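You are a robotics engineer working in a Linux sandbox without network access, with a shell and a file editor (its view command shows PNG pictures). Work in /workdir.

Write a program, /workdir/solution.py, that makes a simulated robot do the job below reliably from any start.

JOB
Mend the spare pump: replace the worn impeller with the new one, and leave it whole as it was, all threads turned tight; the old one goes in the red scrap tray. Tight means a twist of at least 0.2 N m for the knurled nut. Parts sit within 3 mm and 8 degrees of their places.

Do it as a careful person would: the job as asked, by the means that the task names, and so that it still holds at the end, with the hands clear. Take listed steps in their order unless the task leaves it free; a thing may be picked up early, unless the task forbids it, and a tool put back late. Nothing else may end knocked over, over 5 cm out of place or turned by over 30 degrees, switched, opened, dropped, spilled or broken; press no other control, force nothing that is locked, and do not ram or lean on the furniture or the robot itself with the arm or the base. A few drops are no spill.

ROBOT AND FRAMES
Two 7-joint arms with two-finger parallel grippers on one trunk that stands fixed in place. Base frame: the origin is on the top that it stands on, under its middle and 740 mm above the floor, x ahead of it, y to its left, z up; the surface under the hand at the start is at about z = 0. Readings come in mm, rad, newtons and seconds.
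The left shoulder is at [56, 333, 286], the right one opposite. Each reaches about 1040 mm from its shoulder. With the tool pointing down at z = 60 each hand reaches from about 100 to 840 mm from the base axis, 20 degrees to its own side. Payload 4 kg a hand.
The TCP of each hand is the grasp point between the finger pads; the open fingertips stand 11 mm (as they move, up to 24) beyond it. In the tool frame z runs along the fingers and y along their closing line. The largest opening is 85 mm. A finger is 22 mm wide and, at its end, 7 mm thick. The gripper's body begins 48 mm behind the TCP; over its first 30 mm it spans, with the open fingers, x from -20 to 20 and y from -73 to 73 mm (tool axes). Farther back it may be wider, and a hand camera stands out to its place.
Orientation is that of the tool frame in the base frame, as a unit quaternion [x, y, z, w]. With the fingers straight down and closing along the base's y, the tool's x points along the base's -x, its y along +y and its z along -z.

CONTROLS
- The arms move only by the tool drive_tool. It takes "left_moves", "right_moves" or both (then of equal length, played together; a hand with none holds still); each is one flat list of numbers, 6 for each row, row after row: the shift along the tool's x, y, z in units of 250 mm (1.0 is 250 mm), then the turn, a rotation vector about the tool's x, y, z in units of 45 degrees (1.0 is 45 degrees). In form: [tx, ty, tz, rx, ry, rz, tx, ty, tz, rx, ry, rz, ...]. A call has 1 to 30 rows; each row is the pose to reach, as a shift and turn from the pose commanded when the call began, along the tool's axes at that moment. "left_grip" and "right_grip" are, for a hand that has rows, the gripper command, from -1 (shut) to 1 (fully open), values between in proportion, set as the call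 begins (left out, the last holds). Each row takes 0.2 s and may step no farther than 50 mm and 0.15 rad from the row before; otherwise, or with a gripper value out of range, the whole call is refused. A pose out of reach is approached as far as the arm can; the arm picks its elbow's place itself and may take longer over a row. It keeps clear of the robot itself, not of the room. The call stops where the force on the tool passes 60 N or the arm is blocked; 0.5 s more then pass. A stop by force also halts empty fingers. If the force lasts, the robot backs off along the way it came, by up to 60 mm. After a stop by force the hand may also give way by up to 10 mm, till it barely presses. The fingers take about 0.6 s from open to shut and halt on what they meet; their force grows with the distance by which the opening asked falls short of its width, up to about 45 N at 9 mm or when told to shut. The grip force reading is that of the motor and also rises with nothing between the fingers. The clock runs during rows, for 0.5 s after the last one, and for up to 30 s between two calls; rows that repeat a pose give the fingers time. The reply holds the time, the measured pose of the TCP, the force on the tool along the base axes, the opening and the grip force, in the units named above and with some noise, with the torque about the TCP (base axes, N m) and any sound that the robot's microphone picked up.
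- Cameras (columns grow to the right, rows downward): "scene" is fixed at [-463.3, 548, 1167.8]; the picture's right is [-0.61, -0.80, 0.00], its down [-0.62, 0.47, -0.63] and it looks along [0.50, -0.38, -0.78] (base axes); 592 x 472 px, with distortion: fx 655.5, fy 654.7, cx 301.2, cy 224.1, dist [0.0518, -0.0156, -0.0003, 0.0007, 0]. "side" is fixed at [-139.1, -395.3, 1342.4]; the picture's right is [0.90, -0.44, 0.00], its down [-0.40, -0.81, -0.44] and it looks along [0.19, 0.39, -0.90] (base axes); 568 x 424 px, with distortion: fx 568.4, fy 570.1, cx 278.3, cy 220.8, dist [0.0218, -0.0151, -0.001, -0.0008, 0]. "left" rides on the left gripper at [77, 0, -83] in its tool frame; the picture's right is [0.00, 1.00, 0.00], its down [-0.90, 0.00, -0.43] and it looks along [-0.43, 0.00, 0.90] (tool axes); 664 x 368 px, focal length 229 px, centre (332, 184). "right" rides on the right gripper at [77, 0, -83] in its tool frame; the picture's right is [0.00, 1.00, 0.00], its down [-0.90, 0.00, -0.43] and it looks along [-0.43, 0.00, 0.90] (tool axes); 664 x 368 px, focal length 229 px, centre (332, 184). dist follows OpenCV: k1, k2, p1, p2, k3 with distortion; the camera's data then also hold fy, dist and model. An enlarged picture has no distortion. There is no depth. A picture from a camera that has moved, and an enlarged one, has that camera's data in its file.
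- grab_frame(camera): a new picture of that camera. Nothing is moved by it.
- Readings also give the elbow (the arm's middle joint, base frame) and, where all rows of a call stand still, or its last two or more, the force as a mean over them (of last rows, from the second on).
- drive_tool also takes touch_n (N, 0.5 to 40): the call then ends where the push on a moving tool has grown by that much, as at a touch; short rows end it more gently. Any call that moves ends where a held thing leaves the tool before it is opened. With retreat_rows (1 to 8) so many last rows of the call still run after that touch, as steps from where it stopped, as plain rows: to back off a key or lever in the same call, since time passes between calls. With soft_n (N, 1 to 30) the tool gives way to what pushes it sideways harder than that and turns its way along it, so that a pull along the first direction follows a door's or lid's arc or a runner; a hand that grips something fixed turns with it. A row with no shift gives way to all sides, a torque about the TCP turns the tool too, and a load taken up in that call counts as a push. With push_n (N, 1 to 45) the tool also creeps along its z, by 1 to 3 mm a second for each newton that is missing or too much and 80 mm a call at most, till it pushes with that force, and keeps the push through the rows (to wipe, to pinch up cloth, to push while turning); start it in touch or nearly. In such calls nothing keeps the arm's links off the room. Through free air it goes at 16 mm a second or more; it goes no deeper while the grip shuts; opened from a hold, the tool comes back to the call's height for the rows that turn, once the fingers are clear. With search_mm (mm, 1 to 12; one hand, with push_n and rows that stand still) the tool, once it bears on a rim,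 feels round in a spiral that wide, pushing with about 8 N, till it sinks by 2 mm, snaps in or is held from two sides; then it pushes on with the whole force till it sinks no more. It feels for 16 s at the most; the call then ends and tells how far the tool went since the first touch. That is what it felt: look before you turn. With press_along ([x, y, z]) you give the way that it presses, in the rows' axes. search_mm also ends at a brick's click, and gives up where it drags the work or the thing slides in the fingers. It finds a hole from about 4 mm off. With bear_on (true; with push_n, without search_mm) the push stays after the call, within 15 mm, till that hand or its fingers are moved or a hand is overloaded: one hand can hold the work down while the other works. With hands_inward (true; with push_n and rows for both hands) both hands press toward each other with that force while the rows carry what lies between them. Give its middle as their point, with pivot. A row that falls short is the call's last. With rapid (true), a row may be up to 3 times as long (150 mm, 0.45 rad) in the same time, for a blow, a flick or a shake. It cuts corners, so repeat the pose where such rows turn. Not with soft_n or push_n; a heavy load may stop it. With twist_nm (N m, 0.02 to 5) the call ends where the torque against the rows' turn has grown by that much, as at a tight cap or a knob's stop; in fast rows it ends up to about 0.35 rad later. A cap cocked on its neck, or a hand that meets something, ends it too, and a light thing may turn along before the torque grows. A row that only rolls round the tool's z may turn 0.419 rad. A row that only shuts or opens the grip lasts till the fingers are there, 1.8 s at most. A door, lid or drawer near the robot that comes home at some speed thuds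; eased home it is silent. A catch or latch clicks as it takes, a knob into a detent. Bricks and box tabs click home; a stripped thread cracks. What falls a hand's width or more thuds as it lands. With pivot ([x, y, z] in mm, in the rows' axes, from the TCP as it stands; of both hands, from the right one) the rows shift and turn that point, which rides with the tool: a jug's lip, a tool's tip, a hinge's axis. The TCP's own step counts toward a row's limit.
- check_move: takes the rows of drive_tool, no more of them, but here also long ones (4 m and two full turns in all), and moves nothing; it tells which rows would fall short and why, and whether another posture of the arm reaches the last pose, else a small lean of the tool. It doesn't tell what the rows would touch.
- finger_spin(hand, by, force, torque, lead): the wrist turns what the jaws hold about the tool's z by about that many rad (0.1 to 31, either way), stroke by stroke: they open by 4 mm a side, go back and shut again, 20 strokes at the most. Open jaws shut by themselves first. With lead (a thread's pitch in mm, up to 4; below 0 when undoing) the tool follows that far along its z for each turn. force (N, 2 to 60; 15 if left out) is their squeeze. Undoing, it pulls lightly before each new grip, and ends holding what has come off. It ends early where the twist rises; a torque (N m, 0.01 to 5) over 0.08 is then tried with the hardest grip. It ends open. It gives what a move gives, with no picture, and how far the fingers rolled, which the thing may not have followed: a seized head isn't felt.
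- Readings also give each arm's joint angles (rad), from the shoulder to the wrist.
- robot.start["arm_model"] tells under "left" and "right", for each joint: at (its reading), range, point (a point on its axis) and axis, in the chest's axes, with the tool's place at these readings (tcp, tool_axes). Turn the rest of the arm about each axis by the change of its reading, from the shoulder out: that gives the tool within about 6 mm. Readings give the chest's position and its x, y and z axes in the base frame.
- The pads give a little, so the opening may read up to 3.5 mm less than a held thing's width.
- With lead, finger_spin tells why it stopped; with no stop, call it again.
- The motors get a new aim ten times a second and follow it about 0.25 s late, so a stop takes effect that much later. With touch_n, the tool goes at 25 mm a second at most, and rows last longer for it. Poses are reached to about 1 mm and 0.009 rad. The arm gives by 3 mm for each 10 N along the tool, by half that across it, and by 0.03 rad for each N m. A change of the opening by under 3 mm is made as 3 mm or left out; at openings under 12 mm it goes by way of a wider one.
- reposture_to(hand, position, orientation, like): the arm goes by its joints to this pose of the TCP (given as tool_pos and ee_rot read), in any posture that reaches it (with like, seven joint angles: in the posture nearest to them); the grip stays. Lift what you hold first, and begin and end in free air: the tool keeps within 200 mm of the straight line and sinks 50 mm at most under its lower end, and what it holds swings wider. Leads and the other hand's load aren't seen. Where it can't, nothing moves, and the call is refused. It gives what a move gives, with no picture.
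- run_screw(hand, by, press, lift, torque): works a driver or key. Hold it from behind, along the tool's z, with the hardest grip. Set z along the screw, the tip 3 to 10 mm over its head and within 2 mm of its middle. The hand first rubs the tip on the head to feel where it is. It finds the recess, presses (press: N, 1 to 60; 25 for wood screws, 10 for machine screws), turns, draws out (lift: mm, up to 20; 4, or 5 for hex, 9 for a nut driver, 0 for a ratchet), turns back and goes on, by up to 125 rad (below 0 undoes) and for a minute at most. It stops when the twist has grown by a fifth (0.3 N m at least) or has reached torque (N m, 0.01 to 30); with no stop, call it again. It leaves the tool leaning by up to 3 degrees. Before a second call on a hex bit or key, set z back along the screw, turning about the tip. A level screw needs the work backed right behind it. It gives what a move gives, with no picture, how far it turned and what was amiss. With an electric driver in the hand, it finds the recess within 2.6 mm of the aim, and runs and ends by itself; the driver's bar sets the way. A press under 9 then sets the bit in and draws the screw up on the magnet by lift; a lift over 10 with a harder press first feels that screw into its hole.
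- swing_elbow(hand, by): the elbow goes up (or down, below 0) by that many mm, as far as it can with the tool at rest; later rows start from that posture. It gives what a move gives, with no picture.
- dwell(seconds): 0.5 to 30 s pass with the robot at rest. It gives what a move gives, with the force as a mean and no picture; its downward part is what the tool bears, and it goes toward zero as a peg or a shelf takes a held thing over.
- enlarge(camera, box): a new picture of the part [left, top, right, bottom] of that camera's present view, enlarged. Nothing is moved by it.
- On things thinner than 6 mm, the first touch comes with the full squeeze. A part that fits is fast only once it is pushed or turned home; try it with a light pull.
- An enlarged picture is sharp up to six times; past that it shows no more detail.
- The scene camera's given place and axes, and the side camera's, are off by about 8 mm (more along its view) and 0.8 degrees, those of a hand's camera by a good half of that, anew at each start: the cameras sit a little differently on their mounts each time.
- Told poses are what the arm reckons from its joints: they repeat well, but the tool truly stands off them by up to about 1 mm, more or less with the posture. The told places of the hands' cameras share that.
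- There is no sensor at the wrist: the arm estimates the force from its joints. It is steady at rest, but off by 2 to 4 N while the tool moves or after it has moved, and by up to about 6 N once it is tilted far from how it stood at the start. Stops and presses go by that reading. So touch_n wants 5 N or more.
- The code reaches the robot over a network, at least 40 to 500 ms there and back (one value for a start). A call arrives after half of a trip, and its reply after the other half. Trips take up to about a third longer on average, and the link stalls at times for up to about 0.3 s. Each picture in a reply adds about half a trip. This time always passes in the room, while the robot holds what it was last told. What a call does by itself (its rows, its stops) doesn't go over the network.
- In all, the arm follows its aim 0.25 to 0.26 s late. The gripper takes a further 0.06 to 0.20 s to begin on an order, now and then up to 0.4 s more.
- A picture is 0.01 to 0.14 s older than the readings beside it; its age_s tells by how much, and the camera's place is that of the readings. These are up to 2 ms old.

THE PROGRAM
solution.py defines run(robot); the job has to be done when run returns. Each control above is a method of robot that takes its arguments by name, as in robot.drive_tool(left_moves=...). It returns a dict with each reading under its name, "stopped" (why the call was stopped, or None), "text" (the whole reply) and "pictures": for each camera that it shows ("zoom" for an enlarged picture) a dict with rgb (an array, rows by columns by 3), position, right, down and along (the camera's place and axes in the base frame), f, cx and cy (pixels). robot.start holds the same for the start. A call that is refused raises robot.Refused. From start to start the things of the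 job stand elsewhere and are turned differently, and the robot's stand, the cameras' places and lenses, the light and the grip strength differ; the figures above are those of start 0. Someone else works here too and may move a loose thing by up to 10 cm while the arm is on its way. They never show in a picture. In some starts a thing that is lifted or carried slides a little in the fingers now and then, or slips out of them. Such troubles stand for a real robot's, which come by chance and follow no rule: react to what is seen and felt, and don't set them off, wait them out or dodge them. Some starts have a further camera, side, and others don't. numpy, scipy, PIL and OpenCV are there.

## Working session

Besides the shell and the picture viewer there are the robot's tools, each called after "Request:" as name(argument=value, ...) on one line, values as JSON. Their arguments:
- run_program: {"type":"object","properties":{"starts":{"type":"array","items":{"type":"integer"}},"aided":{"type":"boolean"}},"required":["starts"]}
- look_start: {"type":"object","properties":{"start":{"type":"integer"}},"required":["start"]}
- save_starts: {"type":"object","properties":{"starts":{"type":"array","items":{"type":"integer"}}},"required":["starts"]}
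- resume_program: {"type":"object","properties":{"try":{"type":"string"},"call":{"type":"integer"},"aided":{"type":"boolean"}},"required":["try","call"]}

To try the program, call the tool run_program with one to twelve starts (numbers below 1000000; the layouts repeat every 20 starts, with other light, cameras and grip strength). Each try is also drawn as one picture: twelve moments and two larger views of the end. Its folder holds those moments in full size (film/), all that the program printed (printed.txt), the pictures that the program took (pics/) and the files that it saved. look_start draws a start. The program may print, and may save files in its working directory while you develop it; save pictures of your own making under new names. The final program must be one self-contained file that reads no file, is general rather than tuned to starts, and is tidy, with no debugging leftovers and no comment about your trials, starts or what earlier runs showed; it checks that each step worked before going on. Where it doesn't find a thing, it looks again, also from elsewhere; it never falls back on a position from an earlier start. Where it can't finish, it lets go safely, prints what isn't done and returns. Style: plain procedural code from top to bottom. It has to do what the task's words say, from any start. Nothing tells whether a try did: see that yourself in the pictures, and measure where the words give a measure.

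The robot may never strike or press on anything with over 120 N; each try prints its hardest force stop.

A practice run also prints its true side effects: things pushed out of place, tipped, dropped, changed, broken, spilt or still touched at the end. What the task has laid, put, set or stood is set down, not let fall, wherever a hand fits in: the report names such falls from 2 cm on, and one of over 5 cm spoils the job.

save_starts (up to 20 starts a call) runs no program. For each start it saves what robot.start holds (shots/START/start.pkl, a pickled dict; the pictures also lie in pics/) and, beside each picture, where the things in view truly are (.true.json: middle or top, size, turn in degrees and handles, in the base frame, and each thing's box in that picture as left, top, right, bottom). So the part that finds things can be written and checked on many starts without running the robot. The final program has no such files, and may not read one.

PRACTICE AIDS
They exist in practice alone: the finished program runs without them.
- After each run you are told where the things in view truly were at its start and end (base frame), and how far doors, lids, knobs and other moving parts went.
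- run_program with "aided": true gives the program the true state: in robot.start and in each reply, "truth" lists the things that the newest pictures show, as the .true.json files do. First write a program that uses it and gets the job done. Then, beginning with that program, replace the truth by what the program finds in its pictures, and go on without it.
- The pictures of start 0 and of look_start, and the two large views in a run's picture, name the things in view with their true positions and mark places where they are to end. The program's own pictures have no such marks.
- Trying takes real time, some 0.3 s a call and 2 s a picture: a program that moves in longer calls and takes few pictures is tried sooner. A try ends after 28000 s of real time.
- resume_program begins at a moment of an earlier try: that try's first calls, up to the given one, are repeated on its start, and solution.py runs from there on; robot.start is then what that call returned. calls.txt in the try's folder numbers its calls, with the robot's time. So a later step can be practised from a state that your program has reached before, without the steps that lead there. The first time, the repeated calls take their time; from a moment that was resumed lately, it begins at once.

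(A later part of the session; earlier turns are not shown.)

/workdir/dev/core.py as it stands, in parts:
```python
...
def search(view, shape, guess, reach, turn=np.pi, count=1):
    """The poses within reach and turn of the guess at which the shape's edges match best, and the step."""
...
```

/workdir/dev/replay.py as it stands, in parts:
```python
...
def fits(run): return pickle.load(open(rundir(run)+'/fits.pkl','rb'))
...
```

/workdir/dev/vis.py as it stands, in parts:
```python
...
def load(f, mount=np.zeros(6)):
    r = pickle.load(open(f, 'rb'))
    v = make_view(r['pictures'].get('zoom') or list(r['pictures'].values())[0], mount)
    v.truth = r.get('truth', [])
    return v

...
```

```bash
cd /workdir && sed -n 800,1130p dev/core.py; cat dev/hooks.py; cat dev/mk.sh
```

```text
    yaw = measured_yaw(arm)
    arm.offset = np.array([*((pose[:3] - measured(arm)[0]) @ spun(yaw)), pose[3] - yaw])


def load_pose(arm):
    yaw = measured_yaw(arm)
    return np.array([*(measured(arm)[0] + spun(yaw) @ arm.offset[:3]), arm.offset[3] + yaw])


def look_at_load(arm):
    """Measure how the part sits in the fingers now."""
    part, guess = arm.load, load_pose(arm)
    view = look(arm, guess, part.shape.radius + 8, part.shape.height)
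    pose, score = fit(view, part.shape, guess, 8, 0.25, free_height=True)
    if abs(pose[2] - guess[2]) < 3:
        pose, score = fit(view, part.shape, guess, 8, 0.25)
    if score > GOOD_FIT and abs(pose[2] - guess[2]) < 10:
        note_offset(arm, pose)


def tcp_for(arm, pose, z):
    """Where the TCP goes to bring the held part over the pose, with its underside at z."""
    return np.array([*pose[:2], z]) - spun(arm.yaw) @ arm.offset[:3]


def lower(arm, pose, near):
    """Bring the held part down till it touches, slowly from the height near on. Gives its height."""
    if go(arm, tcp_for(arm, pose, near), touch_n=10):
        go(arm, tcp_for(arm, pose, pose[2] - 5), step=2.0, touch_n=6)
    return load_pose(arm)[2]


def let_go(arm):
    part = arm.load
    part.pose = load_pose(arm)
    set_fingers(arm, part.shape.opening)
    go_to_height(arm, CARRY_Z)


def set_down(job, arm, place):
    """Stand the held part on the bench or in the tray."""
    part = arm.load
    if not hover(job, arm, part, place, arm.lean):
        raise Trouble(f'the {arm.name} hand has no way to put the {part.name} down')
    look_at_load(arm)
    if abs(lower(arm, place, place[2] + 10) - place[2]) > 4.5:
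        go_to_height(arm, CARRY_Z)
        return False
    let_go(arm)
    part.pose[2] = place[2]
    return True


def put_aside(job, arm, place, grips):
    """Stand the held part at the place, or at another free one if something is in the way."""
    part = arm.load
    for _ in range(4):
        if set_down(job, arm, place):
            return
        job.bare[apart(MAP, place) < part.shape.radius] = False
        job.checked[:] = False
        update_clearance(job)
        place = free_place(job, part, grips)
    raise Trouble(f'the {part.name} could not be put down')


def recover(job, part):
    """After a slip, see where the part has come to lie."""
    for arm in job.arms:
        if not arm.parked:
            set_fingers(arm, part.shape.opening)
    find(job, part)


def pick_up(job, part, goal, upright):
    """Grip the part with a hand that also reaches the goal, handing it over by way of the bench
    if need be. Gives that arm."""
    for _ in range(8):
        here, there = grips_at(job, part.shape, part.pose, in_pump(part)), grips_at(job, part.shape, goal, upright)
        if not here or not there:
            raise Trouble(f'the {part.name} or its place is out of reach')
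        both = [pair for pair in here if any(pair[0] is arm and pair[1] == lean for arm, lean in there)]
        arm, lean = (both or here)[0]
        place = None if both else free_place(job, part, [here[0], there[0]])
        if grip(job, arm, part, lean):
            if both:
                return arm
            put_aside(job, arm, place, [here[0], there[0]])
    raise Trouble(f'the {part.name} could not be picked up')


def in_pump(part):
    return part.pose[2] > part.shape.seat - 10


def take_off(job, part):
    """Take a part off the pump and stand it on the bench."""
    for _ in range(5):
        if not in_pump(part):
            part.place = None
            return
        grips = grips_at(job, part.shape, part.pose, upright=True)[:1]
        if not grips:
            raise Trouble(f'the {part.name} is out of reach')
        arm = grips[0][0]
        if (part.place is None or not reaches(arm, part.place, part.shape.hold - 15)
                or room(job, part.place, but=[part]) < part.shape.radius + 10):
            part.place = free_place(job, part, grips)
        try:
            if grip(job, arm, part, 0.0):
                if part.shape is NUT:
                    unscrew(arm, part)
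                put_aside(job, arm, part.place, grips)
        except Slipped:
            recover(job, part)
    raise Trouble(f'the {part.name} could not be taken off')


def lies_in_tray(job, arm, part):
    return (measure(arm, part.shape, part.pose) is not None and recognise(job, arm, job.tray, look(arm), part.pose, 120)
            and apart(part.pose, job.tray.pose) < 35)


def scrap(job, part):
    """Lay a part in the tray."""
    tray = job.tray
    for _ in range(5):
        try:
            arm = pick_up(job, part, tray.pose + [0, 0, TRAY_FLOOR, 0], upright=False)
            hover(job, arm, part, tray.pose + [0, 0, TRAY_FLOOR, 0], arm.lean)
            for _ in range(3):
                before = tray.pose
                if not recognise(job, arm, tray, look(arm), tray.pose, 120):
                    break
                if apart(before, tray.pose) < 12:
                    if set_down(job, arm, tray.pose + [0, 0, TRAY_FLOOR, 0]) and lies_in_tray(job, arm, part):
                        return
                    break
                hover(job, arm, part, tray.pose + [0, 0, TRAY_FLOOR, 0], arm.lean)
            if arm.load:
                grips = [(arm, arm.lean)]
                put_aside(job, arm, free_place(job, part, grips), grips)
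            find(job, tray)
        except Slipped:
            recover(job, part)
    raise Trouble(f'the {part.name} could not be laid in the tray')


def insert(job, arm, part):
    """Lower the held part into its place in the pump. False if it doesn't go home."""
    shape, goal = part.shape, home(arm.pump, part)
    goal[2] += THREAD * (shape is NUT)
    yaws = None
    if shape is not NUT:
        yaws = goal[3] - arm.offset[3] + (shape.period or 0.5) * np.array([0, 1, -1, 2])
    if shape is IMPELLER:
        yaws = sorted(yaws, key=lambda yaw: abs(wrap(yaw - easy_yaw(arm, goal))))
    if not hover(job, arm, part, goal, yaws=yaws):
        return False
    for _ in range(3):
        look_at_load(arm)
        go(arm, tcp_for(arm, goal, shape.entry + 6), touch_n=10)
        look_at_load(arm)
        turn = wrap(goal[3] - load_pose(arm)[3], shape.period) if shape.period else 0.0
        if abs(turn) > 0.005:
            go(arm, arm.p, arm.yaw + turn)
        settle(arm, tcp_for(arm, goal, shape.entry))
        if lower(arm, goal, shape.entry - 1) > goal[2] + 2.5:
            drive(arm, np.zeros(3), np.zeros(3), 3, push_n=10, search_mm=4)
        if load_pose(arm)[2] < goal[2] + 2.5:
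            return True
        go_to_height(arm, CARRY_Z)
    return False


def put_in(job, part):
    """Fetch a part from the bench and put it in its place in the pump; gives the arm that did it."""
    for _ in range(6):
        try:
            arm = pick_up(job, part, home(job.pump.pose, part), upright=True)
            came_from = part.pose.copy()
            if not insert(job, arm, part):
                put_aside(job, arm, came_from, [(arm, 0.0)])
                continue
            let_go(arm)
            goal = home(arm.pump, part)
            pose = measure(arm, part.shape, part.pose, free_height=True)
            if pose is not None and apart(pose, goal) < 2.5:
                return arm
        except Slipped:
            recover(job, part)
    raise Trouble(f'the {part.name} could not be put in')


# ---------------------------------------------------------------- the nuts

def stroke_ends(arm):
    """The yaws between which the hand can turn here."""
    return [arm.yaw + next((sign * turn for turn in (2.5, 2.0, 1.5, 1.0, 0.5) if can_move(arm, (0, 0, 0), sign * turn)), 0)
            for sign in (-1, 1)]


def regrip(arm, nut, yaw, z):
    """Turn the open hand back and take the nut again, its underside being at z."""
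    roll(arm, yaw)
    settle(arm, np.array([*nut.pose[:2], z + NUT.hold]), within=0.8)
    set_fingers(arm, 0)
    if not holds(arm, nut):
        raise Slipped('the nut is not on its stud')


def unscrew(arm, nut):
    """Turn the gripped nut stroke by stroke till it follows a light pull."""
    low, high = stroke_ends(arm)
    middle, turned = arm.yaw, 0.0
    while turned < 80 and high - low > 0.9:
        rise = (high - arm.yaw) / (2 * np.pi) * PITCH
        turned += max(roll(arm, high, rise), 0.5)
        if turned > 25:
            before, z = arm.p[2], measured(arm)[0][2]
            go_to_height(arm, before + 4, step=2.0)
            if measured(arm)[0][2] - z > 2.8:
                arm.load = nut
                note_offset(arm, np.array([*measured(arm)[0] - [0, 0, NUT.hold], 0]))
                go_to_height(arm, CARRY_Z)
                roll(arm, middle)
                return
            go_to_height(arm, before)
        set_fingers(arm, NUT.opening)
        regrip(arm, nut, low, NUT.seat + min(turned / (2 * np.pi) * PITCH, THREAD))
    raise Trouble('a nut does not come off')


def screw_down(arm, nut):
    """Turn a nut that sits on its stud till it holds a twist. False if it isn't down and tight then."""
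    nut.pose = home(arm.pump, nut)
    go(arm, nut.pose[:3] + [0, 0, THREAD + NUT.hold], touch_n=10)
    low, high = stroke_ends(arm)
    middle, turned, twist, snug = arm.yaw, 0.0, 0.0, False
    while turned < 70 and twist < TIGHT:
        regrip(arm, nut, middle if snug else high, NUT.seat + max(THREAD - turned / (2 * np.pi) * PITCH, 0))
        if snug:
            roll(arm, middle - 0.4)
        else:
            turned += max(-roll(arm, low, (low - high) / (2 * np.pi) * PITCH, twist_nm=0.45), 1.0)
        snug = bool(arm.reply['stopped'])
        loaded = reading(arm, 'wrist_torque')[2]
        set_fingers(arm, NUT.opening)
        twist = loaded - reading(arm, 'wrist_torque')[2]
    go_to_height(arm, CARRY_Z)
    roll(arm, middle)
    pose = measure(arm, NUT, nut.pose, free_height=True)
    return twist >= TIGHT and pose is not None and pose[2] < NUT.seat + 3.5


def fasten(job, nut):
    """Put a nut on its stud and tighten it; one that jams or doesn't take is put on afresh."""
    for _ in range(3):
        arm = put_in(job, nut)
        try:
            if screw_down(arm, nut):
                return
            take_off(job, nut)
        except Slipped:
            recover(job, nut)
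    raise Trouble('a nut could not be turned tight')


# ---------------------------------------------------------------- the job

def make_job(robot):
    """A thing's place is the spot kept for it on the bench; misses counts failed grips in a row."""
    def thing(name, shape, stud=None):
        return Record(name=name, shape=shape, stud=stud, pose=None, place=None, misses=0)

    job = Record(robot=robot, arms=[make_arm(robot, name) for name in ('left', 'right')],
                 pump=thing('pump', PUMP), tray=thing('scrap tray', TRAY),
                 cover=thing('pump cover', COVER), plate=thing('wear plate', PLATE),
                 worn=thing('worn impeller', IMPELLER), new=thing('new impeller', IMPELLER),
                 nuts=[thing('knurled nut', NUT, stud=k) for k in range(3)],
                 bare=np.zeros(MAP.shape[:2], bool), checked=np.zeros(MAP.shape[:2], bool),
                 clearance=np.zeros(MAP.shape[:2]))
    job.things = [job.pump, job.tray, job.cover, job.plate, job.worn, job.new] + job.nuts
    return job


def mend(job, to_do):
    locate_work(job)
    for part in job.nuts + [job.cover, job.plate]:
        take_off(job, part)
    to_do.pop(0)
    scrap(job, job.worn)
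    to_do.pop(0)
    put_in(job, job.new)
    to_do.pop(0)
    put_in(job, job.plate)
    put_in(job, job.cover)
    to_do.pop(0)
    for nut in job.nuts:
        fasten(job, nut)
    to_do.pop(0)


def clear_hands(job):
    """Set down whatever is still held and take the hands away."""
    for arm in job.arms:
        try:
            if arm.load:
                grips = [(arm, arm.lean)]
                put_aside(job, arm, free_place(job, arm.load, grips), grips)
            if not arm.parked:
                set_fingers(arm, max(reading(arm, 'grip_width'), 40))
                park(job, arm)
        except (Trouble, job.robot.Refused) as trouble:
            print(f'The {arm.name} hand could not be cleared: {trouble}')


def run(robot):
    job = make_job(robot)
    to_do = ['open the pump', 'scrap the worn impeller', 'put in the new impeller',
             'put back the wear plate and the cover', 'tighten the nuts']
    try:
        mend(job, to_do)
    except (Trouble, robot.Refused) as trouble:
        print(f'Stopped: {trouble}')
    clear_hands(job)
    print('Not done: ' + '; '.join(to_do) if to_do else 'The pump is mended.')


# ======================= development hooks (not part of the final program)
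import pickle as _pk, traceback as _tb, copy as _cp
np.set_printoptions(precision=1, suppress=True, linewidth=250, floatmode='fixed')
_D = Record(n=0, truth=[], fits=[], log=open('log.txt', 'w'), depth=0, clock=0, job=None)
def _log(*a):
    print('%4d %6.1f' % (_D.n, _D.clock), ' ' * _D.depth, *a, file=_D.log, flush=True)
def _fmt(p):
    return 'None' if p is None else '[%.1f %.1f %.1f %.1f]' % (*p[:3], np.degrees(wrap(p[3])) if len(p) > 3 else 0)
class _Proxy:
    def __init__(s, r): s._r = r; s.start = r.start; s.Refused = r.Refused
    def __getattr__(s, name):
        def call(**kw):
            _D.n += 1
            try: rep = getattr(s._r, name)(**kw)
            except s._r.Refused as e:
                _D.n -= 1
                _log('REFUSED', name, str(e)[:200], {k: v for k, v in kw.items() if k in ('hand', 'position')}); raise
            _D.clock = rep.get('clock', _D.clock)
            if rep.get('truth'): _D.truth = rep['truth']
            if name == 'check_move':
                if 'every row is in reach' not in rep['text']: _log('check', rep['text'][:220])
            elif name not in ('enlarge', 'grab_frame'):
                h = kw.get('hand') or ('left' if 'left_moves' in kw else 'right')
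                R = Rotation.from_quat(rep[h + '_ee_rot']).as_matrix(); j = rep[h + '_joint angles']
                opt = {k: (round(v, 2) if isinstance(v, float) else v) for k, v in kw.items() if not k.endswith('moves') and k not in ('hand', 'position', 'orientation', 'like')}
                mv = kw.get(h + '_moves')
                extra = {k[:60]: str(v)[:110] for k, v in rep.items() if not k.startswith(('left_', 'right_', 'chest', 'left joints', 'right joints', 'stopped in')) and k not in ('text', 'truth', 'pictures', 'clock', 'stopped')}
                _log('.', h[0], name[:5], (np.r_[np.array(mv[-6:-3]) * 250, mv[-1] * 45] if mv else ''), opt or '', '->', np.array(rep[h + '_tool_pos']), 'y%.1f' % np.degrees(np.arctan2(-R[0, 1], R[1, 1])), 'F', np.array(rep[h + '_ft_force']), 'T%.2f' % rep[h + '_wrist_torque'][2], 'w%.1f' % rep[h + '_grip_width'], 'j%.1f/%.1f' % (j[2], j[6]), (rep['stopped'] or '')[:110], extra or '')
            return rep
        return call
_NAMES = {id(NUT): 'nut', id(COVER): 'cover', id(PLATE): 'plate', id(IMPELLER): 'impeller', id(PUMP): 'plate'}
def _true(shape, pose):
    best = None
    for t in _D.truth:
        if _NAMES[id(shape)] in t['name'] and 'centre' in t:
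            c = np.array([*t['centre'][:2], t['foot_top_z'][0], np.radians(t['yaw'] + 90)])
            if shape is COVER: c[:2] += 10 * heading(c[3])
            if best is None or apart(c, pose) < apart(best[0], pose): best = (c, t.get('tilt'))
    return best
_fit = fit
def fit(view, shape, guess, reach, turn=np.pi, free_height=False):
    pose, score = _fit(view, shape, guess, reach, turn, free_height)
    t = _true(shape, pose); e = ''
    if t:
        d = pose - t[0]; d[3] = wrap(d[3], shape.period) if shape.period else 0
        e = 'err %s tilt %s' % (_fmt(d), t[1])
    _log('fit', _NAMES[id(shape)], 'guess', _fmt(guess), '->', _fmt(pose), 'score %.2f' % score, 'z' * free_height, e)
    arm = min(_D.job.arms, key=lambda a: np.linalg.norm(measured(a)[0] - view.tool[0]))
    _D.fits.append(dict(n=_D.n, shape=[k for k in ('NUT', 'COVER', 'PLATE', 'IMPELLER', 'PUMP') if globals()[k] is shape][0], guess=guess.copy(), reach=reach, turn=turn, free=free_height, pose=pose.copy(), score=score, truth=t, tool=view.tool, opening=view.opening, mount=arm.mount.copy(), wood=arm.wood, held=arm.load is not None))
    return pose, score
_is_brass = is_brass
def is_brass(arm, view, pose):
    _log('yellow %.2f' % np.percentile(tints_round(arm, view, pose[:3] + [0, 0, 6], IMPELLER.radius)[2], 70))
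    return _is_brass(arm, view, pose)
def _traced(name):
    f = globals()[name]
    def g(*a, **k):
        _log('>', name, *[x.name if hasattr(x, 'name') else _fmt(x) if isinstance(x, np.ndarray) and len(x) > 2 else x if isinstance(x, (float, int)) else '' for x in a])
        _D.depth += 1
        try: r = f(*a, **k)
        except Exception as e:
            _log('!', name, repr(e)[:150]); raise
        finally: _D.depth -= 1
        if r is not None: _log('<', name, r.name if hasattr(r, 'name') else _fmt(r) if isinstance(r, np.ndarray) else r)
        if name == 'calibrate': _log('mount', a[1].mount[:3], np.degrees(a[1].mount[3:]), 'pump', _fmt(a[1].pump))
        if name == 'look_at_load': _log('offset', _fmt(a[0].offset))
        if name in ('locate_work', 'take_off', 'scrap', 'put_in', 'fasten'): _save(name)
        return r
    globals()[name] = g
def _save(tag):
    j = _D.job
    _pk.dump(_D.fits, open('fits.pkl', 'wb'))
    st = dict(n=_D.n, bare=j.bare, clearance=j.clearance, checked=j.checked, poses=[t.pose for t in j.things], places=[t.place for t in j.things],
              arms=[{k: v for k, v in vars(a).items() if k not in ('robot', 'load')} for a in j.arms])
    _pk.dump(st, open('state_%04d_%s.pkl' % (_D.n, tag), 'wb'))
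for _n in 'locate_work calibrate find recognise free_place grip look_at_load set_down recover pick_up take_off scrap insert put_in unscrew screw_down fasten see_tray lower lies_in_tray'.split():
    if _n in globals(): _traced(_n)
_make_job = make_job
def make_job(robot):
    _D.job = _make_job(robot); return _D.job
_run = run
def run(robot):
    try: _run(_Proxy(robot))
    except Exception:
        _log(_tb.format_exc()); print(_tb.format_exc()[-600:])
    finally:
        if _D.job: _save('end')
        print('calls', _D.n, 'clock', _D.clock)
#!/bin/sh
cd /workdir && cat dev/core.py dev/hooks.py $@ > solution.py && python3 -c "import ast;ast.parse(open('solution.py').read())"
```

```bash
cd /workdir && cat dev/L; dev/L 018_start48 640 672 200 | head -60
```

```text
#!/bin/bash
# L run a b [width] [filter]
awk -v a=$2 -v b=$3 '$1>=a && $1<=b' /workdir/runs/$1/log.txt | sed 's/; the commanded pose.*//; s/np.float64//g; s/  */ /g; s/stopped in row \([0-9]*\) ([a-z]* hand): the /STOP\1 /; s/force on the tool changed by as much as was asked/touch/; s/torque grew by the amount asked/twist/; s/drive \[0.0 0.0 0.0 0.0\]/-/; s/ j[-0-9./]* / /' | grep -v "${5:-XXXX}" | cut -c1-${4:-200}
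 640 1298.8 fit nut guess [204.8 -200.7 111.3 -143.5] -> [204.8 -202.0 112.8 -143.5] score 0.68 z err [-0.2 -1.0 1.8 0.0] tilt 0
 640 1298.8 fit nut guess [204.8 -200.7 111.3 -143.5] -> [204.6 -201.0 111.3 -143.5] score 0.62 err [-0.4 -0.0 0.3 0.0] tilt 0
 640 1298.8 offset [-0.6 0.7 -26.8 111.0]
 641 1301.7 . l drive [-0.6 -0.7 34.2 0.0] {'touch_n': 10} -> [ 205.3 -199.3 103.3] y105.5 F [ 0.6 -1.4 1.0] T0.14 w25.2 
 641 1301.7 > look_at_load left
 642 1301.7 fit nut guess [204.8 -200.0 76.5 -143.5] -> [204.6 -200.7 78.0 -143.5] score 0.71 z err [-1.4 -0.7 1.0 0.0] tilt 0
 642 1301.7 fit nut guess [204.8 -200.0 76.5 -143.5] -> [204.3 -199.7 76.5 -143.5] score 0.61 err [-1.7 0.3 -0.5 0.0] tilt 0
 642 1301.7 offset [-0.1 1.0 -26.8 111.0]
 643 1303.2 . l drive [ 0.5 -0.7 5.5 0.0] -> [ 206.8 -199.3 98.5] y105.5 F [ 0.6 0.6 -0.7] T0.23 w25.2 
 644 1304.2 . l drive [0.1 0.8 0.7 0.0] -> [ 205.7 -199.9 97.6] y105.5 F [ 0.8 0.7 -0.7] T0.07 w25.2 
 645 1305.2 . l drive [-0.2 -0.4 -0.2 0.0] -> [ 205.8 -199.8 97.8] y105.5 F [ 0.8 0.7 -0.7] T0.08 w25.2 
 645 1305.2 > lower left [205.1 -200.0 62.0 0.0] 70
 646 1306.2 . l drive [0.0 0.0 1.0 0.0] {'touch_n': 10} -> [ 205.9 -199.9 96.4] y105.5 F [ 0.8 -0.3 -0.4] T0.05 w25.2 
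 647 1307.8 . l drive [ 0.0 0.0 13.0 0.0] {'touch_n': 6} -> [ 205.8 -199.8 93.7] y105.5 F [-0.2 0.1 -0.2] T0.05 w25.2 STOP4 touch
 647 1307.8 < lower 66.90004234097627
 648 1325.4 . l - {'push_n': 10, 'search_mm': 4} -> [ 205.2 -199.0 87.4] y104.7 F [9.8 1.6 7.7] T0.19 w25.2 {'the left tool went since the first touch': '[-0.3, 0.2, -1.1]'}
 648 1325.4 < insert True
 649 1327.0 . l - {'left_grip': -0.11} -> [ 205.3 -199.0 87.4] y104.7 F [ 0.6 -0.2 0.4] T0.14 w38.1 
 650 1328.3 . l drive [ 0.4 -0.5 -50.6 -0.0] -> [ 197.1 -199.1 133.3] y104.2 F [ 1.4 -0.1 -1.1] T0.13 w38.1 
 651 1328.3 fit nut guess [204.2 -199.4 60.6 -144.3] -> [205.1 -200.4 62.8 -144.3] score 0.61 z err [-0.9 -0.4 0.8 0.0] tilt 0
 651 1328.3 < put_in left
 651 1328.3 > screw_down left knurled nut
 652 1331.3 . l drive [ 0.9 0.3 49.0 0.0] {'touch_n': 10} -> [ 197.0 -198.9 99.3] y104.2 F [ 1.6 -0.2 1.1] T0.13 w38.1 STOP2 touch
 655 1335.0 . l drive [ 0.0 0.0 -0.0 -143.2] -> [ 196.7 -199.5 99.4] y-112.4 F [0.1 1.3 0.7] T0.05 w38.1 
 656 1336.0 . l drive [ 2.8 8.0 10.3 -0.0] -> [ 206.0 -203.3 94.4] y-112.7 F [ 3.0 -2.7 7.0] T0.08 w39.6 
 657 1337.0 . l drive [ 2.7 -2.1 5.4 -0.0] -> [ 207.8 -202.7 92.8] y-112.4 F [ 4.5 -7.7 11.2] T0.07 w40.7 
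 658 1338.5 . l drive [ 1.5 -3.5 3.8 -0.0] -> [ 205.3 -196.8 86.6] y-112.4 F [ 4.7 -5.2 5.8] T0.10 w42.2 
 659 1339.4 . l drive [-3.0 1.0 -2.4 -0.0] -> [ 203.4 -196.1 84.2] y-112.4 F [2.3 0.6 3.4] T0.19 w41.4 
 660 1345.2 . l - {'left_grip': -1.0} -> [ 201.0 -196.8 85.5] y-112.4 F [-0.3 2.7 6.5] T0.12 w25.9 
 661 1350.0 . l drive [ 0.0 0.0 0.8 286.5] {'twist_nm': 0.45} -> [ 199.6 -200.7 84.8] y-39.0 F [ 0.6 -5.1 5.4] T0.02 w25.9 
 662 1351.6 . l - {'left_grip': -0.11} -> [ 198.9 -201.5 86.5] y-39.3 F [ 1.0 -1.0 1.6] T0.12 w40.0 
 663 1356.5 . l drive [ 0.0 0.0 -0.0 -286.5] -> [ 202.2 -199.2 84.7] y-112.2 F [ 0.7 -2.6 2.0] T-0.02 w41.4 
 664 1357.5 . l drive [ 0.4 3.0 -3.5 0.0] -> [ 202.8 -199.1 85.7] y-112.3 F [-1.5 0.1 -0.8] T0.11 w41.1 
 665 1358.6 . l drive [ 0.1 2.4 -2.5 0.0] -> [ 206.6 -198.8 88.4] y-112.3 F [-1.4 0.3 1.3] T0.07 w40.7 
 666 1359.6 . l drive [-1.6 -0.9 0.2 0.0] -> [ 206.4 -198.8 88.4] y-112.3 F [0.0 0.9 2.0] T0.08 w40.7 
 667 1360.6 . l drive [-1.6 -0.8 0.2 0.0] -> [ 206.3 -199.9 88.3] y-112.2 F [1.4 2.1 2.9] T-0.11 w41.1 
 668 1362.8 . l - {'left_grip': -1.0} -> [ 199.8 -199.5 89.6] y-112.3 F [-1.9 2.4 7.2] T0.13 w22.6 
 668 1362.8 ! screw_down Slipped('the nut is not on its stud')
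 668 1362.8 > recover knurled nut
 669 1364.8 . l - {'left_grip': -0.11} -> [ 199.6 -200.1 91.6] y-112.2 F [ 0.0 -0.2 1.7] T0.03 w39.6 
 669 1364.8 > find knurled nut
 670 1366.0 . l drive [ -0.0 0.0 -49.8 0.0] -> [ 203.7 -200.3 137.0] y-112.2 F [ 0.1 0.6 -1.5] T0.11 w38.1 
 671 1372.5 . l repos -> [ 205.3 -199.8 344.3] y105.1 F [ 0.3 -0.1 -1.9] T-0.05 w38.1 
```

```bash
cd /workdir && dev/L 018_start52 738 760 190 | head -50
```

```text
 738 1311.6 . r drive [ 0.0 0.0 -0.0 -22.9] -> [156.2 249.6 137.2] y-176.1 F [ 0.9 -0.4 -0.2] T-0.03 w38.4 
 739 1311.6 fit nut guess [155.8 249.7 56.0 0.0] -> [156.5 249.7 57.3 0.0] score 0.63 z err [0.5 -0.3 1.3 0.0] tilt 0
 739 1311.6 < screw_down True
 739 1311.6 > fasten knurled nut
 739 1311.6 > put_in knurled nut
 739 1311.6 > pick_up knurled nut [238.1 203.6 56.0 0.0]
 739 1311.6 > grip right knurled nut 0.0
 740 1316.4 . r repos -> [ 211.9 -131.9 138.5] y-127.7 F [1.7 0.7 0.4] T-0.05 w38.4 
 742 1317.3 . r - {'right_grip': -0.11} -> [ 211.8 -131.8 138.3] y-127.7 F [1.3 0.5 0.2] T-0.04 w38.4 
 743 1317.3 fit nut guess [212.1 -131.8 0.0 -162.0] -> [211.8 -132.3 0.0 -162.0] score 0.60 err [-0.2 -0.3 0.0 0.0] tilt 0
 744 1322.5 . r drive [ -0.6 0.1 111.0 0.0] {'touch_n': 10} -> [ 211.3 -132.8 26.9] y-127.7 F [ 2.5 -0.1 -0.2] T0.13 w38.4 
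 745 1322.5 fit nut guess [211.8 -132.3 0.0 -162.0] -> [206.2 -131.2 0.0 -162.0] score 0.12 err [66.2 29.8 0.0 0.0] tilt 0
 746 1323.8 . r drive [ 0.0 0.0 -111.0 0.0] -> [ 211.3 -132.6 138.1] y-127.7 F [ 0.9 0.7 -1.0] T-0.13 w38.4 
 746 1323.8 < grip False
 746 1323.8 > grip right knurled nut 0.0
 747 1328.6 . r repos -> [ 211.7 -132.3 137.8] y-50.3 F [ 1.8 0.2 -0.6] T-0.06 w38.4 
 749 1329.4 . r - {'right_grip': -0.11} -> [ 211.7 -132.3 137.8] y-50.3 F [ 1.6 0.3 -0.8] T-0.08 w38.4 
 750 1329.4 fit nut guess [211.8 -132.3 0.0 -162.0] -> [230.8 -120.3 0.0 -162.0] score 0.10 err [90.8 40.7 0.0 0.0] tilt 0
 751 1329.4 > recognise right knurled nut [211.8 -132.3 0.0 -162.0] 130
 752 1329.4 fit nut guess [139.0 -161.6 0.0 -162.0] -> [139.4 -161.7 0.0 -162.0] score 0.62 err [-0.6 -0.7 0.0 0.0] tilt 0
 752 1329.4 < recognise True
 752 1329.4 < grip False
 752 1329.4 > free_place knurled nut 
 752 1329.4 < free_place [264.0 112.0 0.0 0.0]
 752 1329.4 > grip left knurled nut 0.0
 753 1333.1 . r repos -> [ 211.7 -132.7 345.1] y-50.4 F [ 1.2 -0.3 -1.6] T-0.15 w38.4 
 754 1337.8 . r repos -> [ 188.1 -163.3 469.5] y-127.7 F [ 1.3 0.1 -0.7] T-0.09 w38.4 
 755 1343.5 . r repos -> [ 164.9 -512.0 469.9] y120.3 F [ 2.3 -0.1 -0.3] T0.08 w38.4 
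 756 1345.8 . l repos -> [223.1 406.6 403.6] y-123.7 F [-0.5 2.6 0.7] T0.20 w32.1 
 757 1349.4 . l repos -> [192.0 208.3 337.3] y-160.9 F [0.6 1.2 1.0] T0.10 w32.1 
 758 1351.9 . l repos -> [149.4 108.3 270.7] y-155.5 F [0.2 1.8 0.7] T-0.01 w32.1 
 759 1354.2 . l repos -> [144.9 -27.3 204.2] y-133.0 F [0.4 1.7 0.8] T0.12 w32.1 
 760 1356.5 . l repos -> [ 139.5 -162.0 137.9] y-106.3 F [ 0.8 1.1 -0.5] T0.23 w32.1 
```

```bash
cd /workdir && dev/L 018_start47 292 299 230 | grep -v "fit\|>" | head -12; echo; dev/L 018_start53 138 145 230 | grep -v "fit\|>" | head -12; echo; dev/L 018_start53 279 286 230 | grep -v "fit\|>" | head; grep -h -i "slip\|slid" runs/018_*/printed.txt | head; ls runs/018_start53 | head -30
```

```text
 297 588.3 < grip True
 298 589.6 ! set_down Slipped('the pump cover slipped out of the fingers')

 144 382.0 ! set_down Slipped('the knurled nut slipped out of the fingers')

 284 698.7 offset [-1.6 1.1 -27.0 98.3]
 285 702.6 ! lower Slipped('the knurled nut slipped out of the fingers')
 285 702.6 ! set_down Slipped('the knurled nut slipped out of the fingers')
calls.txt
film
film.png
fits.pkl
log.txt
pics
printed.txt
solution.py
state_0086_locate_work.pkl
state_0158_take_off.pkl
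state_0219_take_off.pkl
state_0292_take_off.pkl
state_0310_take_off.pkl
state_0326_take_off.pkl
state_0346_scrap.pkl
state_0375_put_in.pkl
state_0395_put_in.pkl
state_0419_put_in.pkl
state_0446_put_in.pkl
state_0549_fasten.pkl
state_0571_put_in.pkl
state_0706_fasten.pkl
state_0743_put_in.pkl
state_0825_end.pkl
```

```bash
cd /workdir && dev/L 018_start47 296 298 260 | grep " \. "; echo; dev/L 018_start53 135 144 260 | grep " \. "; echo; dev/L 018_start53 277 285 260 | grep " \. "; ls runs/018_start53/pics | sed -n '20,34p' | tr '\n' ' '
```

```text
 297 588.3 . l - {'left_grip': -1.0} -> [289.3 136.6 86.0] y135.1 F [-1.1 0.1 2.6] T-0.15 w34.7 
 298 589.6 . l drive [ 0.0 0.0 -52.0 0.0] -> [289.6 136.2 137.8] y135.1 F [-1.5 0.1 0.7] T-0.23 w6.7 STOP2 held thing left the tool

 135 358.1 . l - {'left_grip': -0.11} -> [238.2 95.0 88.5] y-89.1 F [ 0.7 1.9 -2.4] T0.00 w38.4 
 136 362.7 . l drive [ 0.0 0.0 -0.0 286.5] -> [239.3 96.1 88.8] y-16.2 F [ 1.5 1.6 -1.2] T-0.05 w38.4 
 137 364.4 . l - {'left_grip': -1.0} -> [239.1 95.9 89.0] y-15.9 F [ 2.1 -0.1 0.1] T-0.05 w25.9 
 138 369.1 . l drive [ 0.0 0.0 -0.8 -286.5] -> [238.3 94.8 89.8] y-88.9 F [-0.6 0.9 -0.4] T-0.10 w25.9 
 139 370.7 . l drive [ 0.0 0.0 -4.0 0.0] -> [238.6 95.6 92.7] y-89.2 F [-1.4 -0.1 -3.3] T-0.07 w25.9 
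 140 371.8 . l drive [ 0.0 0.0 -44.2 -0.0] -> [239.0 96.5 138.0] y-89.2 F [ 0.6 1.3 -1.7] T-0.05 w25.9 
 141 374.6 . l drive [ 0.0 0.0 -0.0 143.2] -> [239.2 96.4 138.2] y127.4 F [ 1.3 2.0 -1.2] T0.04 w25.9 
 142 377.3 . l repos -> [273.8 205.2 138.4] y158.3 F [-0.3 0.7 -3.2] T0.11 w25.9 
 143 379.6 . l repos -> [309.1 314.6 138.2] y-166.4 F [ 0.8 0.9 -1.7] T-0.04 w25.9 
 144 382.0 . l repos -> [343.6 422.8 138.2] y-136.2 F [ 1.7 0.8 -0.9] T0.08 w0.0 stopped (left hand): the held thing left the tool

 277 686.4 . l drive [ 0.0 0.0 -4.0 -0.0] -> [238.4 2.4 93.3] y-98.3 F [ 1.0 -0.2 -0.6] T-0.04 w25.6 
 278 687.6 . l drive [ 0.0 0.0 -44.2 0.0] -> [237.9 3.8 137.6] y-98.3 F [ 0.4 1.2 -1.9] T-0.01 w25.6 
 279 690.4 . l drive [ 0.0 0.0 -0.0 143.2] -> [239.0 3.0 138.1] y118.9 F [-0.7 1.9 -1.1] T0.00 w25.6 
 280 693.2 . l repos -> [261.8 168.7 138.1] y141.1 F [ 0.4 0.5 -1.4] T-0.12 w25.6 
 281 696.1 . l repos -> [284.3 334.9 137.4] y-178.7 F [0.9 0.5 0.0] T-0.03 w25.6 
 282 698.7 . l repos -> [307.6 500.5 137.8] y-145.6 F [ 1.0 1.7 -1.4] T-0.04 w25.6 
 285 702.6 . l drive [ -1.6 -1.1 101.0 0.0] {'touch_n': 10} -> [307.1 499.9 92.9] y-145.7 F [-0.1 0.4 1.2] T0.09 w0.0 STOP2 held thing left the tool
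033_zoom.png 036_zoom.json 036_zoom.png 039_zoom.json 039_zoom.png 041_zoom.json 041_zoom.png 044_zoom.json 044_zoom.png 047_zoom.json 047_zoom.png 049_zoom.json 049_zoom.png 051_zoom.json 051_zoom.png 
```

```bash
cd /workdir && dev/L 018_start53 145 158 200 | grep "fit\|<" | head -8; echo; dev/L 018_start53 286 292 200 | grep "fit\|<" | head; python3 - <<'E'
import pickle,numpy as np
f=pickle.load(open('runs/018_start53/fits.pkl','rb'))
for x in f:
    if x['truth'] and x['truth'][1] and abs(x['truth'][1])>5: print(x['n'],x['shape'],np.round(x['truth'][0],1),x['truth'][1]); break
E
grep -n "" runs/018_start53/calls.txt | sed -n '283,286p' | cut -c1-200
```

```text
 149 386.8 fit nut guess [347.6 423.8 0.0 -0.0] -> [347.4 423.2 0.0 0.0] score 0.54 err [1.4 0.2 0.0 0.0] tilt 0
 150 386.8 fit nut guess [464.7 282.5 0.0 -0.0] -> [465.0 282.4 -0.0 0.0] score 0.34 err [119.0 -140.6 -0.0 0.0] tilt 0
 151 386.8 fit nut guess [353.7 407.7 0.0 -0.0] -> [347.4 423.3 0.0 0.0] score 0.55 err [1.4 0.3 0.0 0.0] tilt 0
 151 386.8 < recognise False
 152 386.8 fit nut guess [348.3 422.8 0.0 -0.0] -> [347.4 423.2 0.0 -0.0] score 0.53 err [1.4 0.2 0.0 0.0] tilt 0
 153 386.8 fit nut guess [187.3 756.5 0.0 -0.0] -> [186.3 756.4 0.0 -0.0] score 0.41 err [-159.7 333.4 0.0 0.0] tilt 0
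 154 386.8 fit nut guess [376.3 121.8 0.0 -0.0] -> [375.2 124.3 0.0 -0.0] score 0.45 err [138.2 121.3 -56.0 0.0] tilt 0
 154 386.8 < recognise False

 291 708.8 fit nut guess [275.8 508.0 0.0 0.0] -> [276.7 508.4 -0.0 0.0] score 0.49 err [2.7 1.4 -0.0 0.0] tilt 180
 292 708.8 fit nut guess [348.5 408.0 0.0 0.0] -> [347.5 423.4 0.0 -0.0] score 0.57 err [1.5 0.4 0.0 0.0] tilt 0
 292 708.8 < recognise True
291 NUT [274.  507.    0.    1.9] 180
283:283 699.2 s check_move
284:284 699.7 s enlarge
285:285 702.6 s drive_tool
286:286 704.2 s drive_tool
```

```bash
cd /workdir && cat > dev/strokes.py <<'E'
import sys,glob,re
for d in sorted(glob.glob('runs/'+sys.argv[1])):
    out=[];prev=None
    for l in open(d+'/log.txt'):
        if '> screw_down' in l: out.append('|')
        m=re.search(r' y(-?[\d.]+) F.* T(-?[\d.]+) w',l)
        if m:
            y=float(m[1])
            if 'twist_nm' in l:
                turn=float(re.search(r'\[([^\]]*)\]',l)[1].split()[-1])
                out.append(('%d'%((prev-y)%360) if 'stopped' in l else '.'))
            prev=y
    print(d[-7:],' '.join(out).replace('. ','.')[:230])
E
python3 dev/strokes.py '018_*'; grep -h "twist_nm" runs/018_start40/log.txt | grep stopped | head -2 | cut -c1-400
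```

```text
start40 | .......200 .23 23 145 ..3 7 .29 .| .......193 43 | ........8 100 70 12 102 | .......221
start41 | ............168 | ............126 | .......200 3 2 3 63 6 3 3 .37 6 69 7
start42 | .......214 | .......211 2 .5 | .......197 26 67 62 27 61 8 30 .34 2 212
start45 | .......177 23 .5 3 7 22 27 26 56 29 29 27 .4 65 3 3 .34 65 | .......197 85 5 26 26 29 25 6 27 | .........3 .3 94 31 34 | .......182
start47 
start48 | .......194 22 23 25 57 .59 .31 2 | .
start49 | .......223 | .......196 24 20 21 .23 176 .28 26 4 .214 29 .| .......197 25 .209 ..4 30 5 4 5 5 4 .| .......200 23 23 23 .26 115 26 .29 26 58 28 25 182 28 30 31 .
start52 | .......203 1 5 3 214 3 8 95 7 4 4 | .........59 ...46 11 | .......185 30 3 .
start53 | .......207 65 31 2 .33 .68 | .......198 21 .28 91 .92 4 3 125 .156 | .
start58 | .......203 23 22 87 23 26 26 26 26 26 25 24 5 .57 179 .2 30 31 4 3 | .......179 | .......194 | ........12 4 7 5 5 4 31 .
 467  915.1    . r drive [  0.0   0.0   0.8 286.5] {'twist_nm': 0.45} -> [237.0  97.5  81.2] y-170.1 F [ 1.8  1.2 -3.4] T-0.08 w25.2 j0.3/-0.8 stopped in row 10 (right hand): the torque grew by the amount asked; the commanded pose is now the measured on 
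 484  945.3    . r drive [  0.0   0.0   0.8 286.5] {'twist_nm': 0.45} -> [236.8  97.5  82.9] y7.1 F [ 1.7 -1.1 -2.4] T-0.05 w25.5 j-1.0/1.4 stopped in row 2 (right hand): the torque grew by the amount asked; the commanded pose is now the measured one 
```

```bash
cd /workdir && cp solution.py dev/solution_018.py && cat > solution.py <<'E'
import numpy as np
def run(robot):
    h='right'
    def roll(a,n,**o):
        return robot.drive_tool(**{h+'_moves':(np.arange(1,n+1)[:,None]/n*np.array([0,0,0,0,0,a/(np.pi/4)])).ravel().tolist()},**o)
    def grip(w): return roll(0,1,**{h+'_grip':w/42.5-1})
    def j7(r): return r[h+'_joint angles'][6]
    def nut():
        t=[t for t in robot.enlarge(camera=h,box=[232,200,432,310])['truth'] if 'nut' in t['name']]
        return min(t,key=lambda t:np.hypot(t['centre'][0]-237,t['centre'][1]-97))
    print(nut())
    r=grip(38)
    print('noise',[robot.dwell(seconds=0.5)[h+'_wrist_torque'][2] for _ in range(6)])
    for state in ('open','shut'):
        for n in (2,10):
            out=[]
            for tw in ((0.1,0.15,0.2,0.25,0.3) if state=='open' else (0.3,0.4,0.5,0.6,0.8)):
                a=j7(r)
                if state=='shut': r=grip(0)
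                r=roll(0.8,n,twist_nm=tw); b=j7(r)
                s='%.2f:%s%.2f T%.2f'%(tw,'S' if r['stopped'] else '-',abs(b-a),r[h+'_wrist_torque'][2])
                if state=='shut':
                    s+=' G%.0f'%r[h+'_gripper_force']
                    r=grip(38); s+='/%.2f yaw %.1f'%(r[h+'_wrist_torque'][2],nut()['yaw'])
                r=roll(-abs(b-a),3)
                out.append(s)
            print(state,n,' | '.join(out))
    for tq in (0.25,0.35,0.5,0.8):
        r=robot.finger_spin(hand=h,by=2,lead=1,torque=tq,force=60)
        print(tq,r['clock'],r['stopped'],{k:v for k,v in r.items() if 'roll' in k},nut()['yaw'])
E
```

```text
(no output)
```

Request:
resume_program(try="018_start40", call=467, aided=true)

```text
start 40: the program ran to its end; ended at 1129 s after 86 calls; force stops 0; side effects: none; picture: runs/019_start40/film.png
truly, at the start (base frame, mm): new impeller middle [48.0, 183.0, 13.0], turned 33.0 degrees; wear plate middle [210.0, 50.0, 53.0], turned -90.0 degrees; pump cover middle [200.0, 50.0, 66.0], turned -90.0 degrees; knurled nut middle [237.0, 3.0, 63.0], turned -90.0 degrees; knurled nut middle [237.0, 97.0, 63.0], turned -90.0 degrees; knurled nut middle [156.0, 50.0, 63.0], turned -90.0 degrees; worn impeller middle [210.0, 50.0, 45.0], turned -90.0 degrees; red scrap tray top [190.0, -220.0, 4.0], turned -90.0 degrees; leaflet middle [499.0, 138.0, 133.0], turned -86.0 degrees; parts box middle [560.0, 490.0, 58.0], turned -85.0 degrees; scrap tray middle [190.0, -220.0, 15.0], turned -90.0 degrees
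truly, at the end (base frame, mm): new impeller middle [210.0, 50.0, 45.0], turned 90.0 degrees; wear plate middle [210.0, 51.0, 53.0], turned -90.0 degrees; pump cover middle [215.0, 42.0, 66.0], turned 30.0 degrees; knurled nut middle [304.0, 439.0, 8.0], turned 119.0 degrees; knurled nut middle [237.0, 97.0, 63.0], turned -10.0 degrees; knurled nut middle [312.0, -100.0, 8.0], turned 47.0 degrees; worn impeller middle [190.0, -226.0, 17.0], turned -105.0 degrees; red scrap tray top [190.0, -220.0, 4.0], turned -90.0 degrees; leaflet middle [499.0, 138.0, 133.0], turned -86.0 degrees; scrap tray middle [190.0, -220.0, 15.0], turned -90.0 degrees
{'name': 'knurled nut', 'centre': [237.0, 97.0, 63.0], 'size': [26.0, 26.0, 15.0], 'yaw': -2.0, 'tilt': 0, 'foot_top_z': [56.0, 71.0]}
noise [-0.05, -0.04, -0.04, -0.04, -0.04, -0.04]
open 2 0.10:S0.25 T-0.02 | 0.15:S0.18 T-0.04 | 0.20:-0.64 T0.03 | 0.25:-0.72 T-0.08 | 0.30:-0.61 T0.08
open 10 0.10:S0.11 T-0.19 | 0.15:-0.72 T-0.12 | 0.20:-0.68 T-0.02 | 0.25:-0.68 T0.02 | 0.30:-0.69 T0.10
shut 2 0.30:S0.03 T-0.36 G39/0.10 yaw 2.0 | 0.40:S0.08 T-0.29 G40/0.05 yaw -4.0 | 0.50:S0.63 T-0.15 G39/0.00 yaw -4.0 | 0.60:-0.71 T0.32 G40/0.02 yaw -5.0 | 0.80:-0.61 T0.08 G40/-0.01 yaw -5.0
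shut 10 0.30:S0.30 T0.05 G40/0.05 yaw -5.0 | 0.40:S0.20 T-0.24 G40/-0.11 yaw -5.0 | 0.50:S0.24 T-0.05 G40/-0.05 yaw -5.0 | 0.60:-0.72 T0.39 G40/-0.08 yaw -6.0 | 0.80:-0.69 T0.18 G39/0.03 yaw -7.0
0.25 1036.2 the twist at the wrist rose to the torque asked for {'fingers rolled': 0.035} -6.0
0.35 1073.4 None {'fingers rolled': 2.007} -8.0
0.5 1110.7 None {'fingers rolled': 2.007} -9.0
0.8 1128.8 None {'fingers rolled': 2.007} -10.0
```

```bash
cd /workdir && dev/L 018_start40 440 467 150 | grep "fit\|'right_grip': -1" | tail -4; cat > solution.py <<'E'
import numpy as np
def run(robot):
    h='right'
    def roll(a,n,**o):
        return robot.drive_tool(**{h+'_moves':(np.arange(1,n+1)[:,None]/n*np.array([0,0,a/(2*np.pi)/250,0,0,a/(np.pi/4)])).ravel().tolist()},**o)
    def grip(w): return roll(0,1,**{h+'_grip':w/42.5-1})
    def nut():
        t=[t for t in robot.enlarge(camera=h,box=[232,200,432,310])['truth'] if 'nut' in t['name']]
        return min(t,key=lambda t:np.hypot(t['centre'][0]-237,t['centre'][1]-97))['yaw']
    print(nut())
    r=roll(2.4,6)
    out=[]
    for i in range(34):
        r=roll(0.05,1)
        out.append('%d:%.2f'%(nut(),r[h+'_wrist_torque'][2]))
    print(' '.join(out)); out=[]
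    for i in range(24):
        r=roll(-0.05,1)
        out.append('%d:%.2f'%(nut(),r[h+'_wrist_torque'][2]))
    print(' '.join(out))
E
```

```text
 454 876.4 . r - {'right_grip': -1.0} -> [236.5 97.2 85.1] y30.6 F [ 3.0 3.1 -2.1] T-0.14 w26.1 
 458 888.7 . r - {'right_grip': -1.0} -> [236.7 97.4 84.2] y30.9 F [ 2.8 4.0 -2.6] T0.05 w25.5 
 462 900.0 . r - {'right_grip': -1.0} -> [236.4 97.0 83.3] y30.9 F [ 1.4 -0.5 -2.7] T0.06 w25.5 
 466 911.4 . r - {'right_grip': -1.0} -> [236.4 97.2 82.5] y30.7 F [ 0.3 1.9 -3.3] T0.08 w25.5 
```

Request:
resume_program(try="018_start40", call=466, aided=true)

```text
start 40: the program ran to its end; ended at 977 s after 118 calls; force stops 0; side effects: pump nut1 is still touched; picture: runs/020_start40/film.png
truly, at the start (base frame, mm): new impeller middle [48.0, 183.0, 13.0], turned 33.0 degrees; wear plate middle [210.0, 50.0, 53.0], turned -90.0 degrees; pump cover middle [200.0, 50.0, 66.0], turned -90.0 degrees; knurled nut middle [237.0, 3.0, 63.0], turned -90.0 degrees; knurled nut middle [237.0, 97.0, 63.0], turned -90.0 degrees; knurled nut middle [156.0, 50.0, 63.0], turned -90.0 degrees; worn impeller middle [210.0, 50.0, 45.0], turned -90.0 degrees; red scrap tray top [190.0, -220.0, 4.0], turned -90.0 degrees; leaflet middle [499.0, 138.0, 133.0], turned -86.0 degrees; parts box middle [560.0, 490.0, 58.0], turned -85.0 degrees; scrap tray middle [190.0, -220.0, 15.0], turned -90.0 degrees
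truly, at the end (base frame, mm): new impeller middle [210.0, 50.0, 45.0], turned 90.0 degrees; wear plate middle [210.0, 51.0, 53.0], turned -90.0 degrees; pump cover middle [215.0, 42.0, 66.0], turned 30.0 degrees; knurled nut middle [304.0, 439.0, 8.0], turned 119.0 degrees; knurled nut middle [237.0, 97.0, 63.0], turned 56.0 degrees; knurled nut middle [312.0, -100.0, 8.0], turned 47.0 degrees; worn impeller middle [190.0, -226.0, 17.0], turned -105.0 degrees; red scrap tray top [190.0, -220.0, 4.0], turned -90.0 degrees; leaflet middle [499.0, 138.0, 133.0], turned -86.0 degrees; scrap tray middle [190.0, -220.0, 15.0], turned -90.0 degrees
-172.0
49:0.12 46:-0.03 43:0.04 41:-0.01 38:0.10 35:-0.01 32:0.18 29:0.10 27:0.05 24:0.19 21:0.00 20:0.25 18:0.23 17:0.18 14:0.21 12:0.35 10:0.49 8:0.31 6:0.22 3:0.42 1:0.07 -1:0.38 -2:0.58 -3:0.47 -4:0.53 -4:0.42 -4:0.21 -5:0.29 -5:0.28 -5:0.18 -5:0.16 -5:0.23 -5:0.33 -5:0.36
-5:0.06 -5:-0.38 -5:-0.50 -2:-0.12 1:-0.35 3:-0.25 6:-0.42 9:-0.09 12:-0.18 15:-0.06 18:-0.04 21:-0.19 24:0.00 27:0.11 29:-0.16 33:-0.01 35:-0.05 38:0.01 41:0.04 44:-0.10 47:-0.02 50:-0.06 53:-0.13 56:0.02
```

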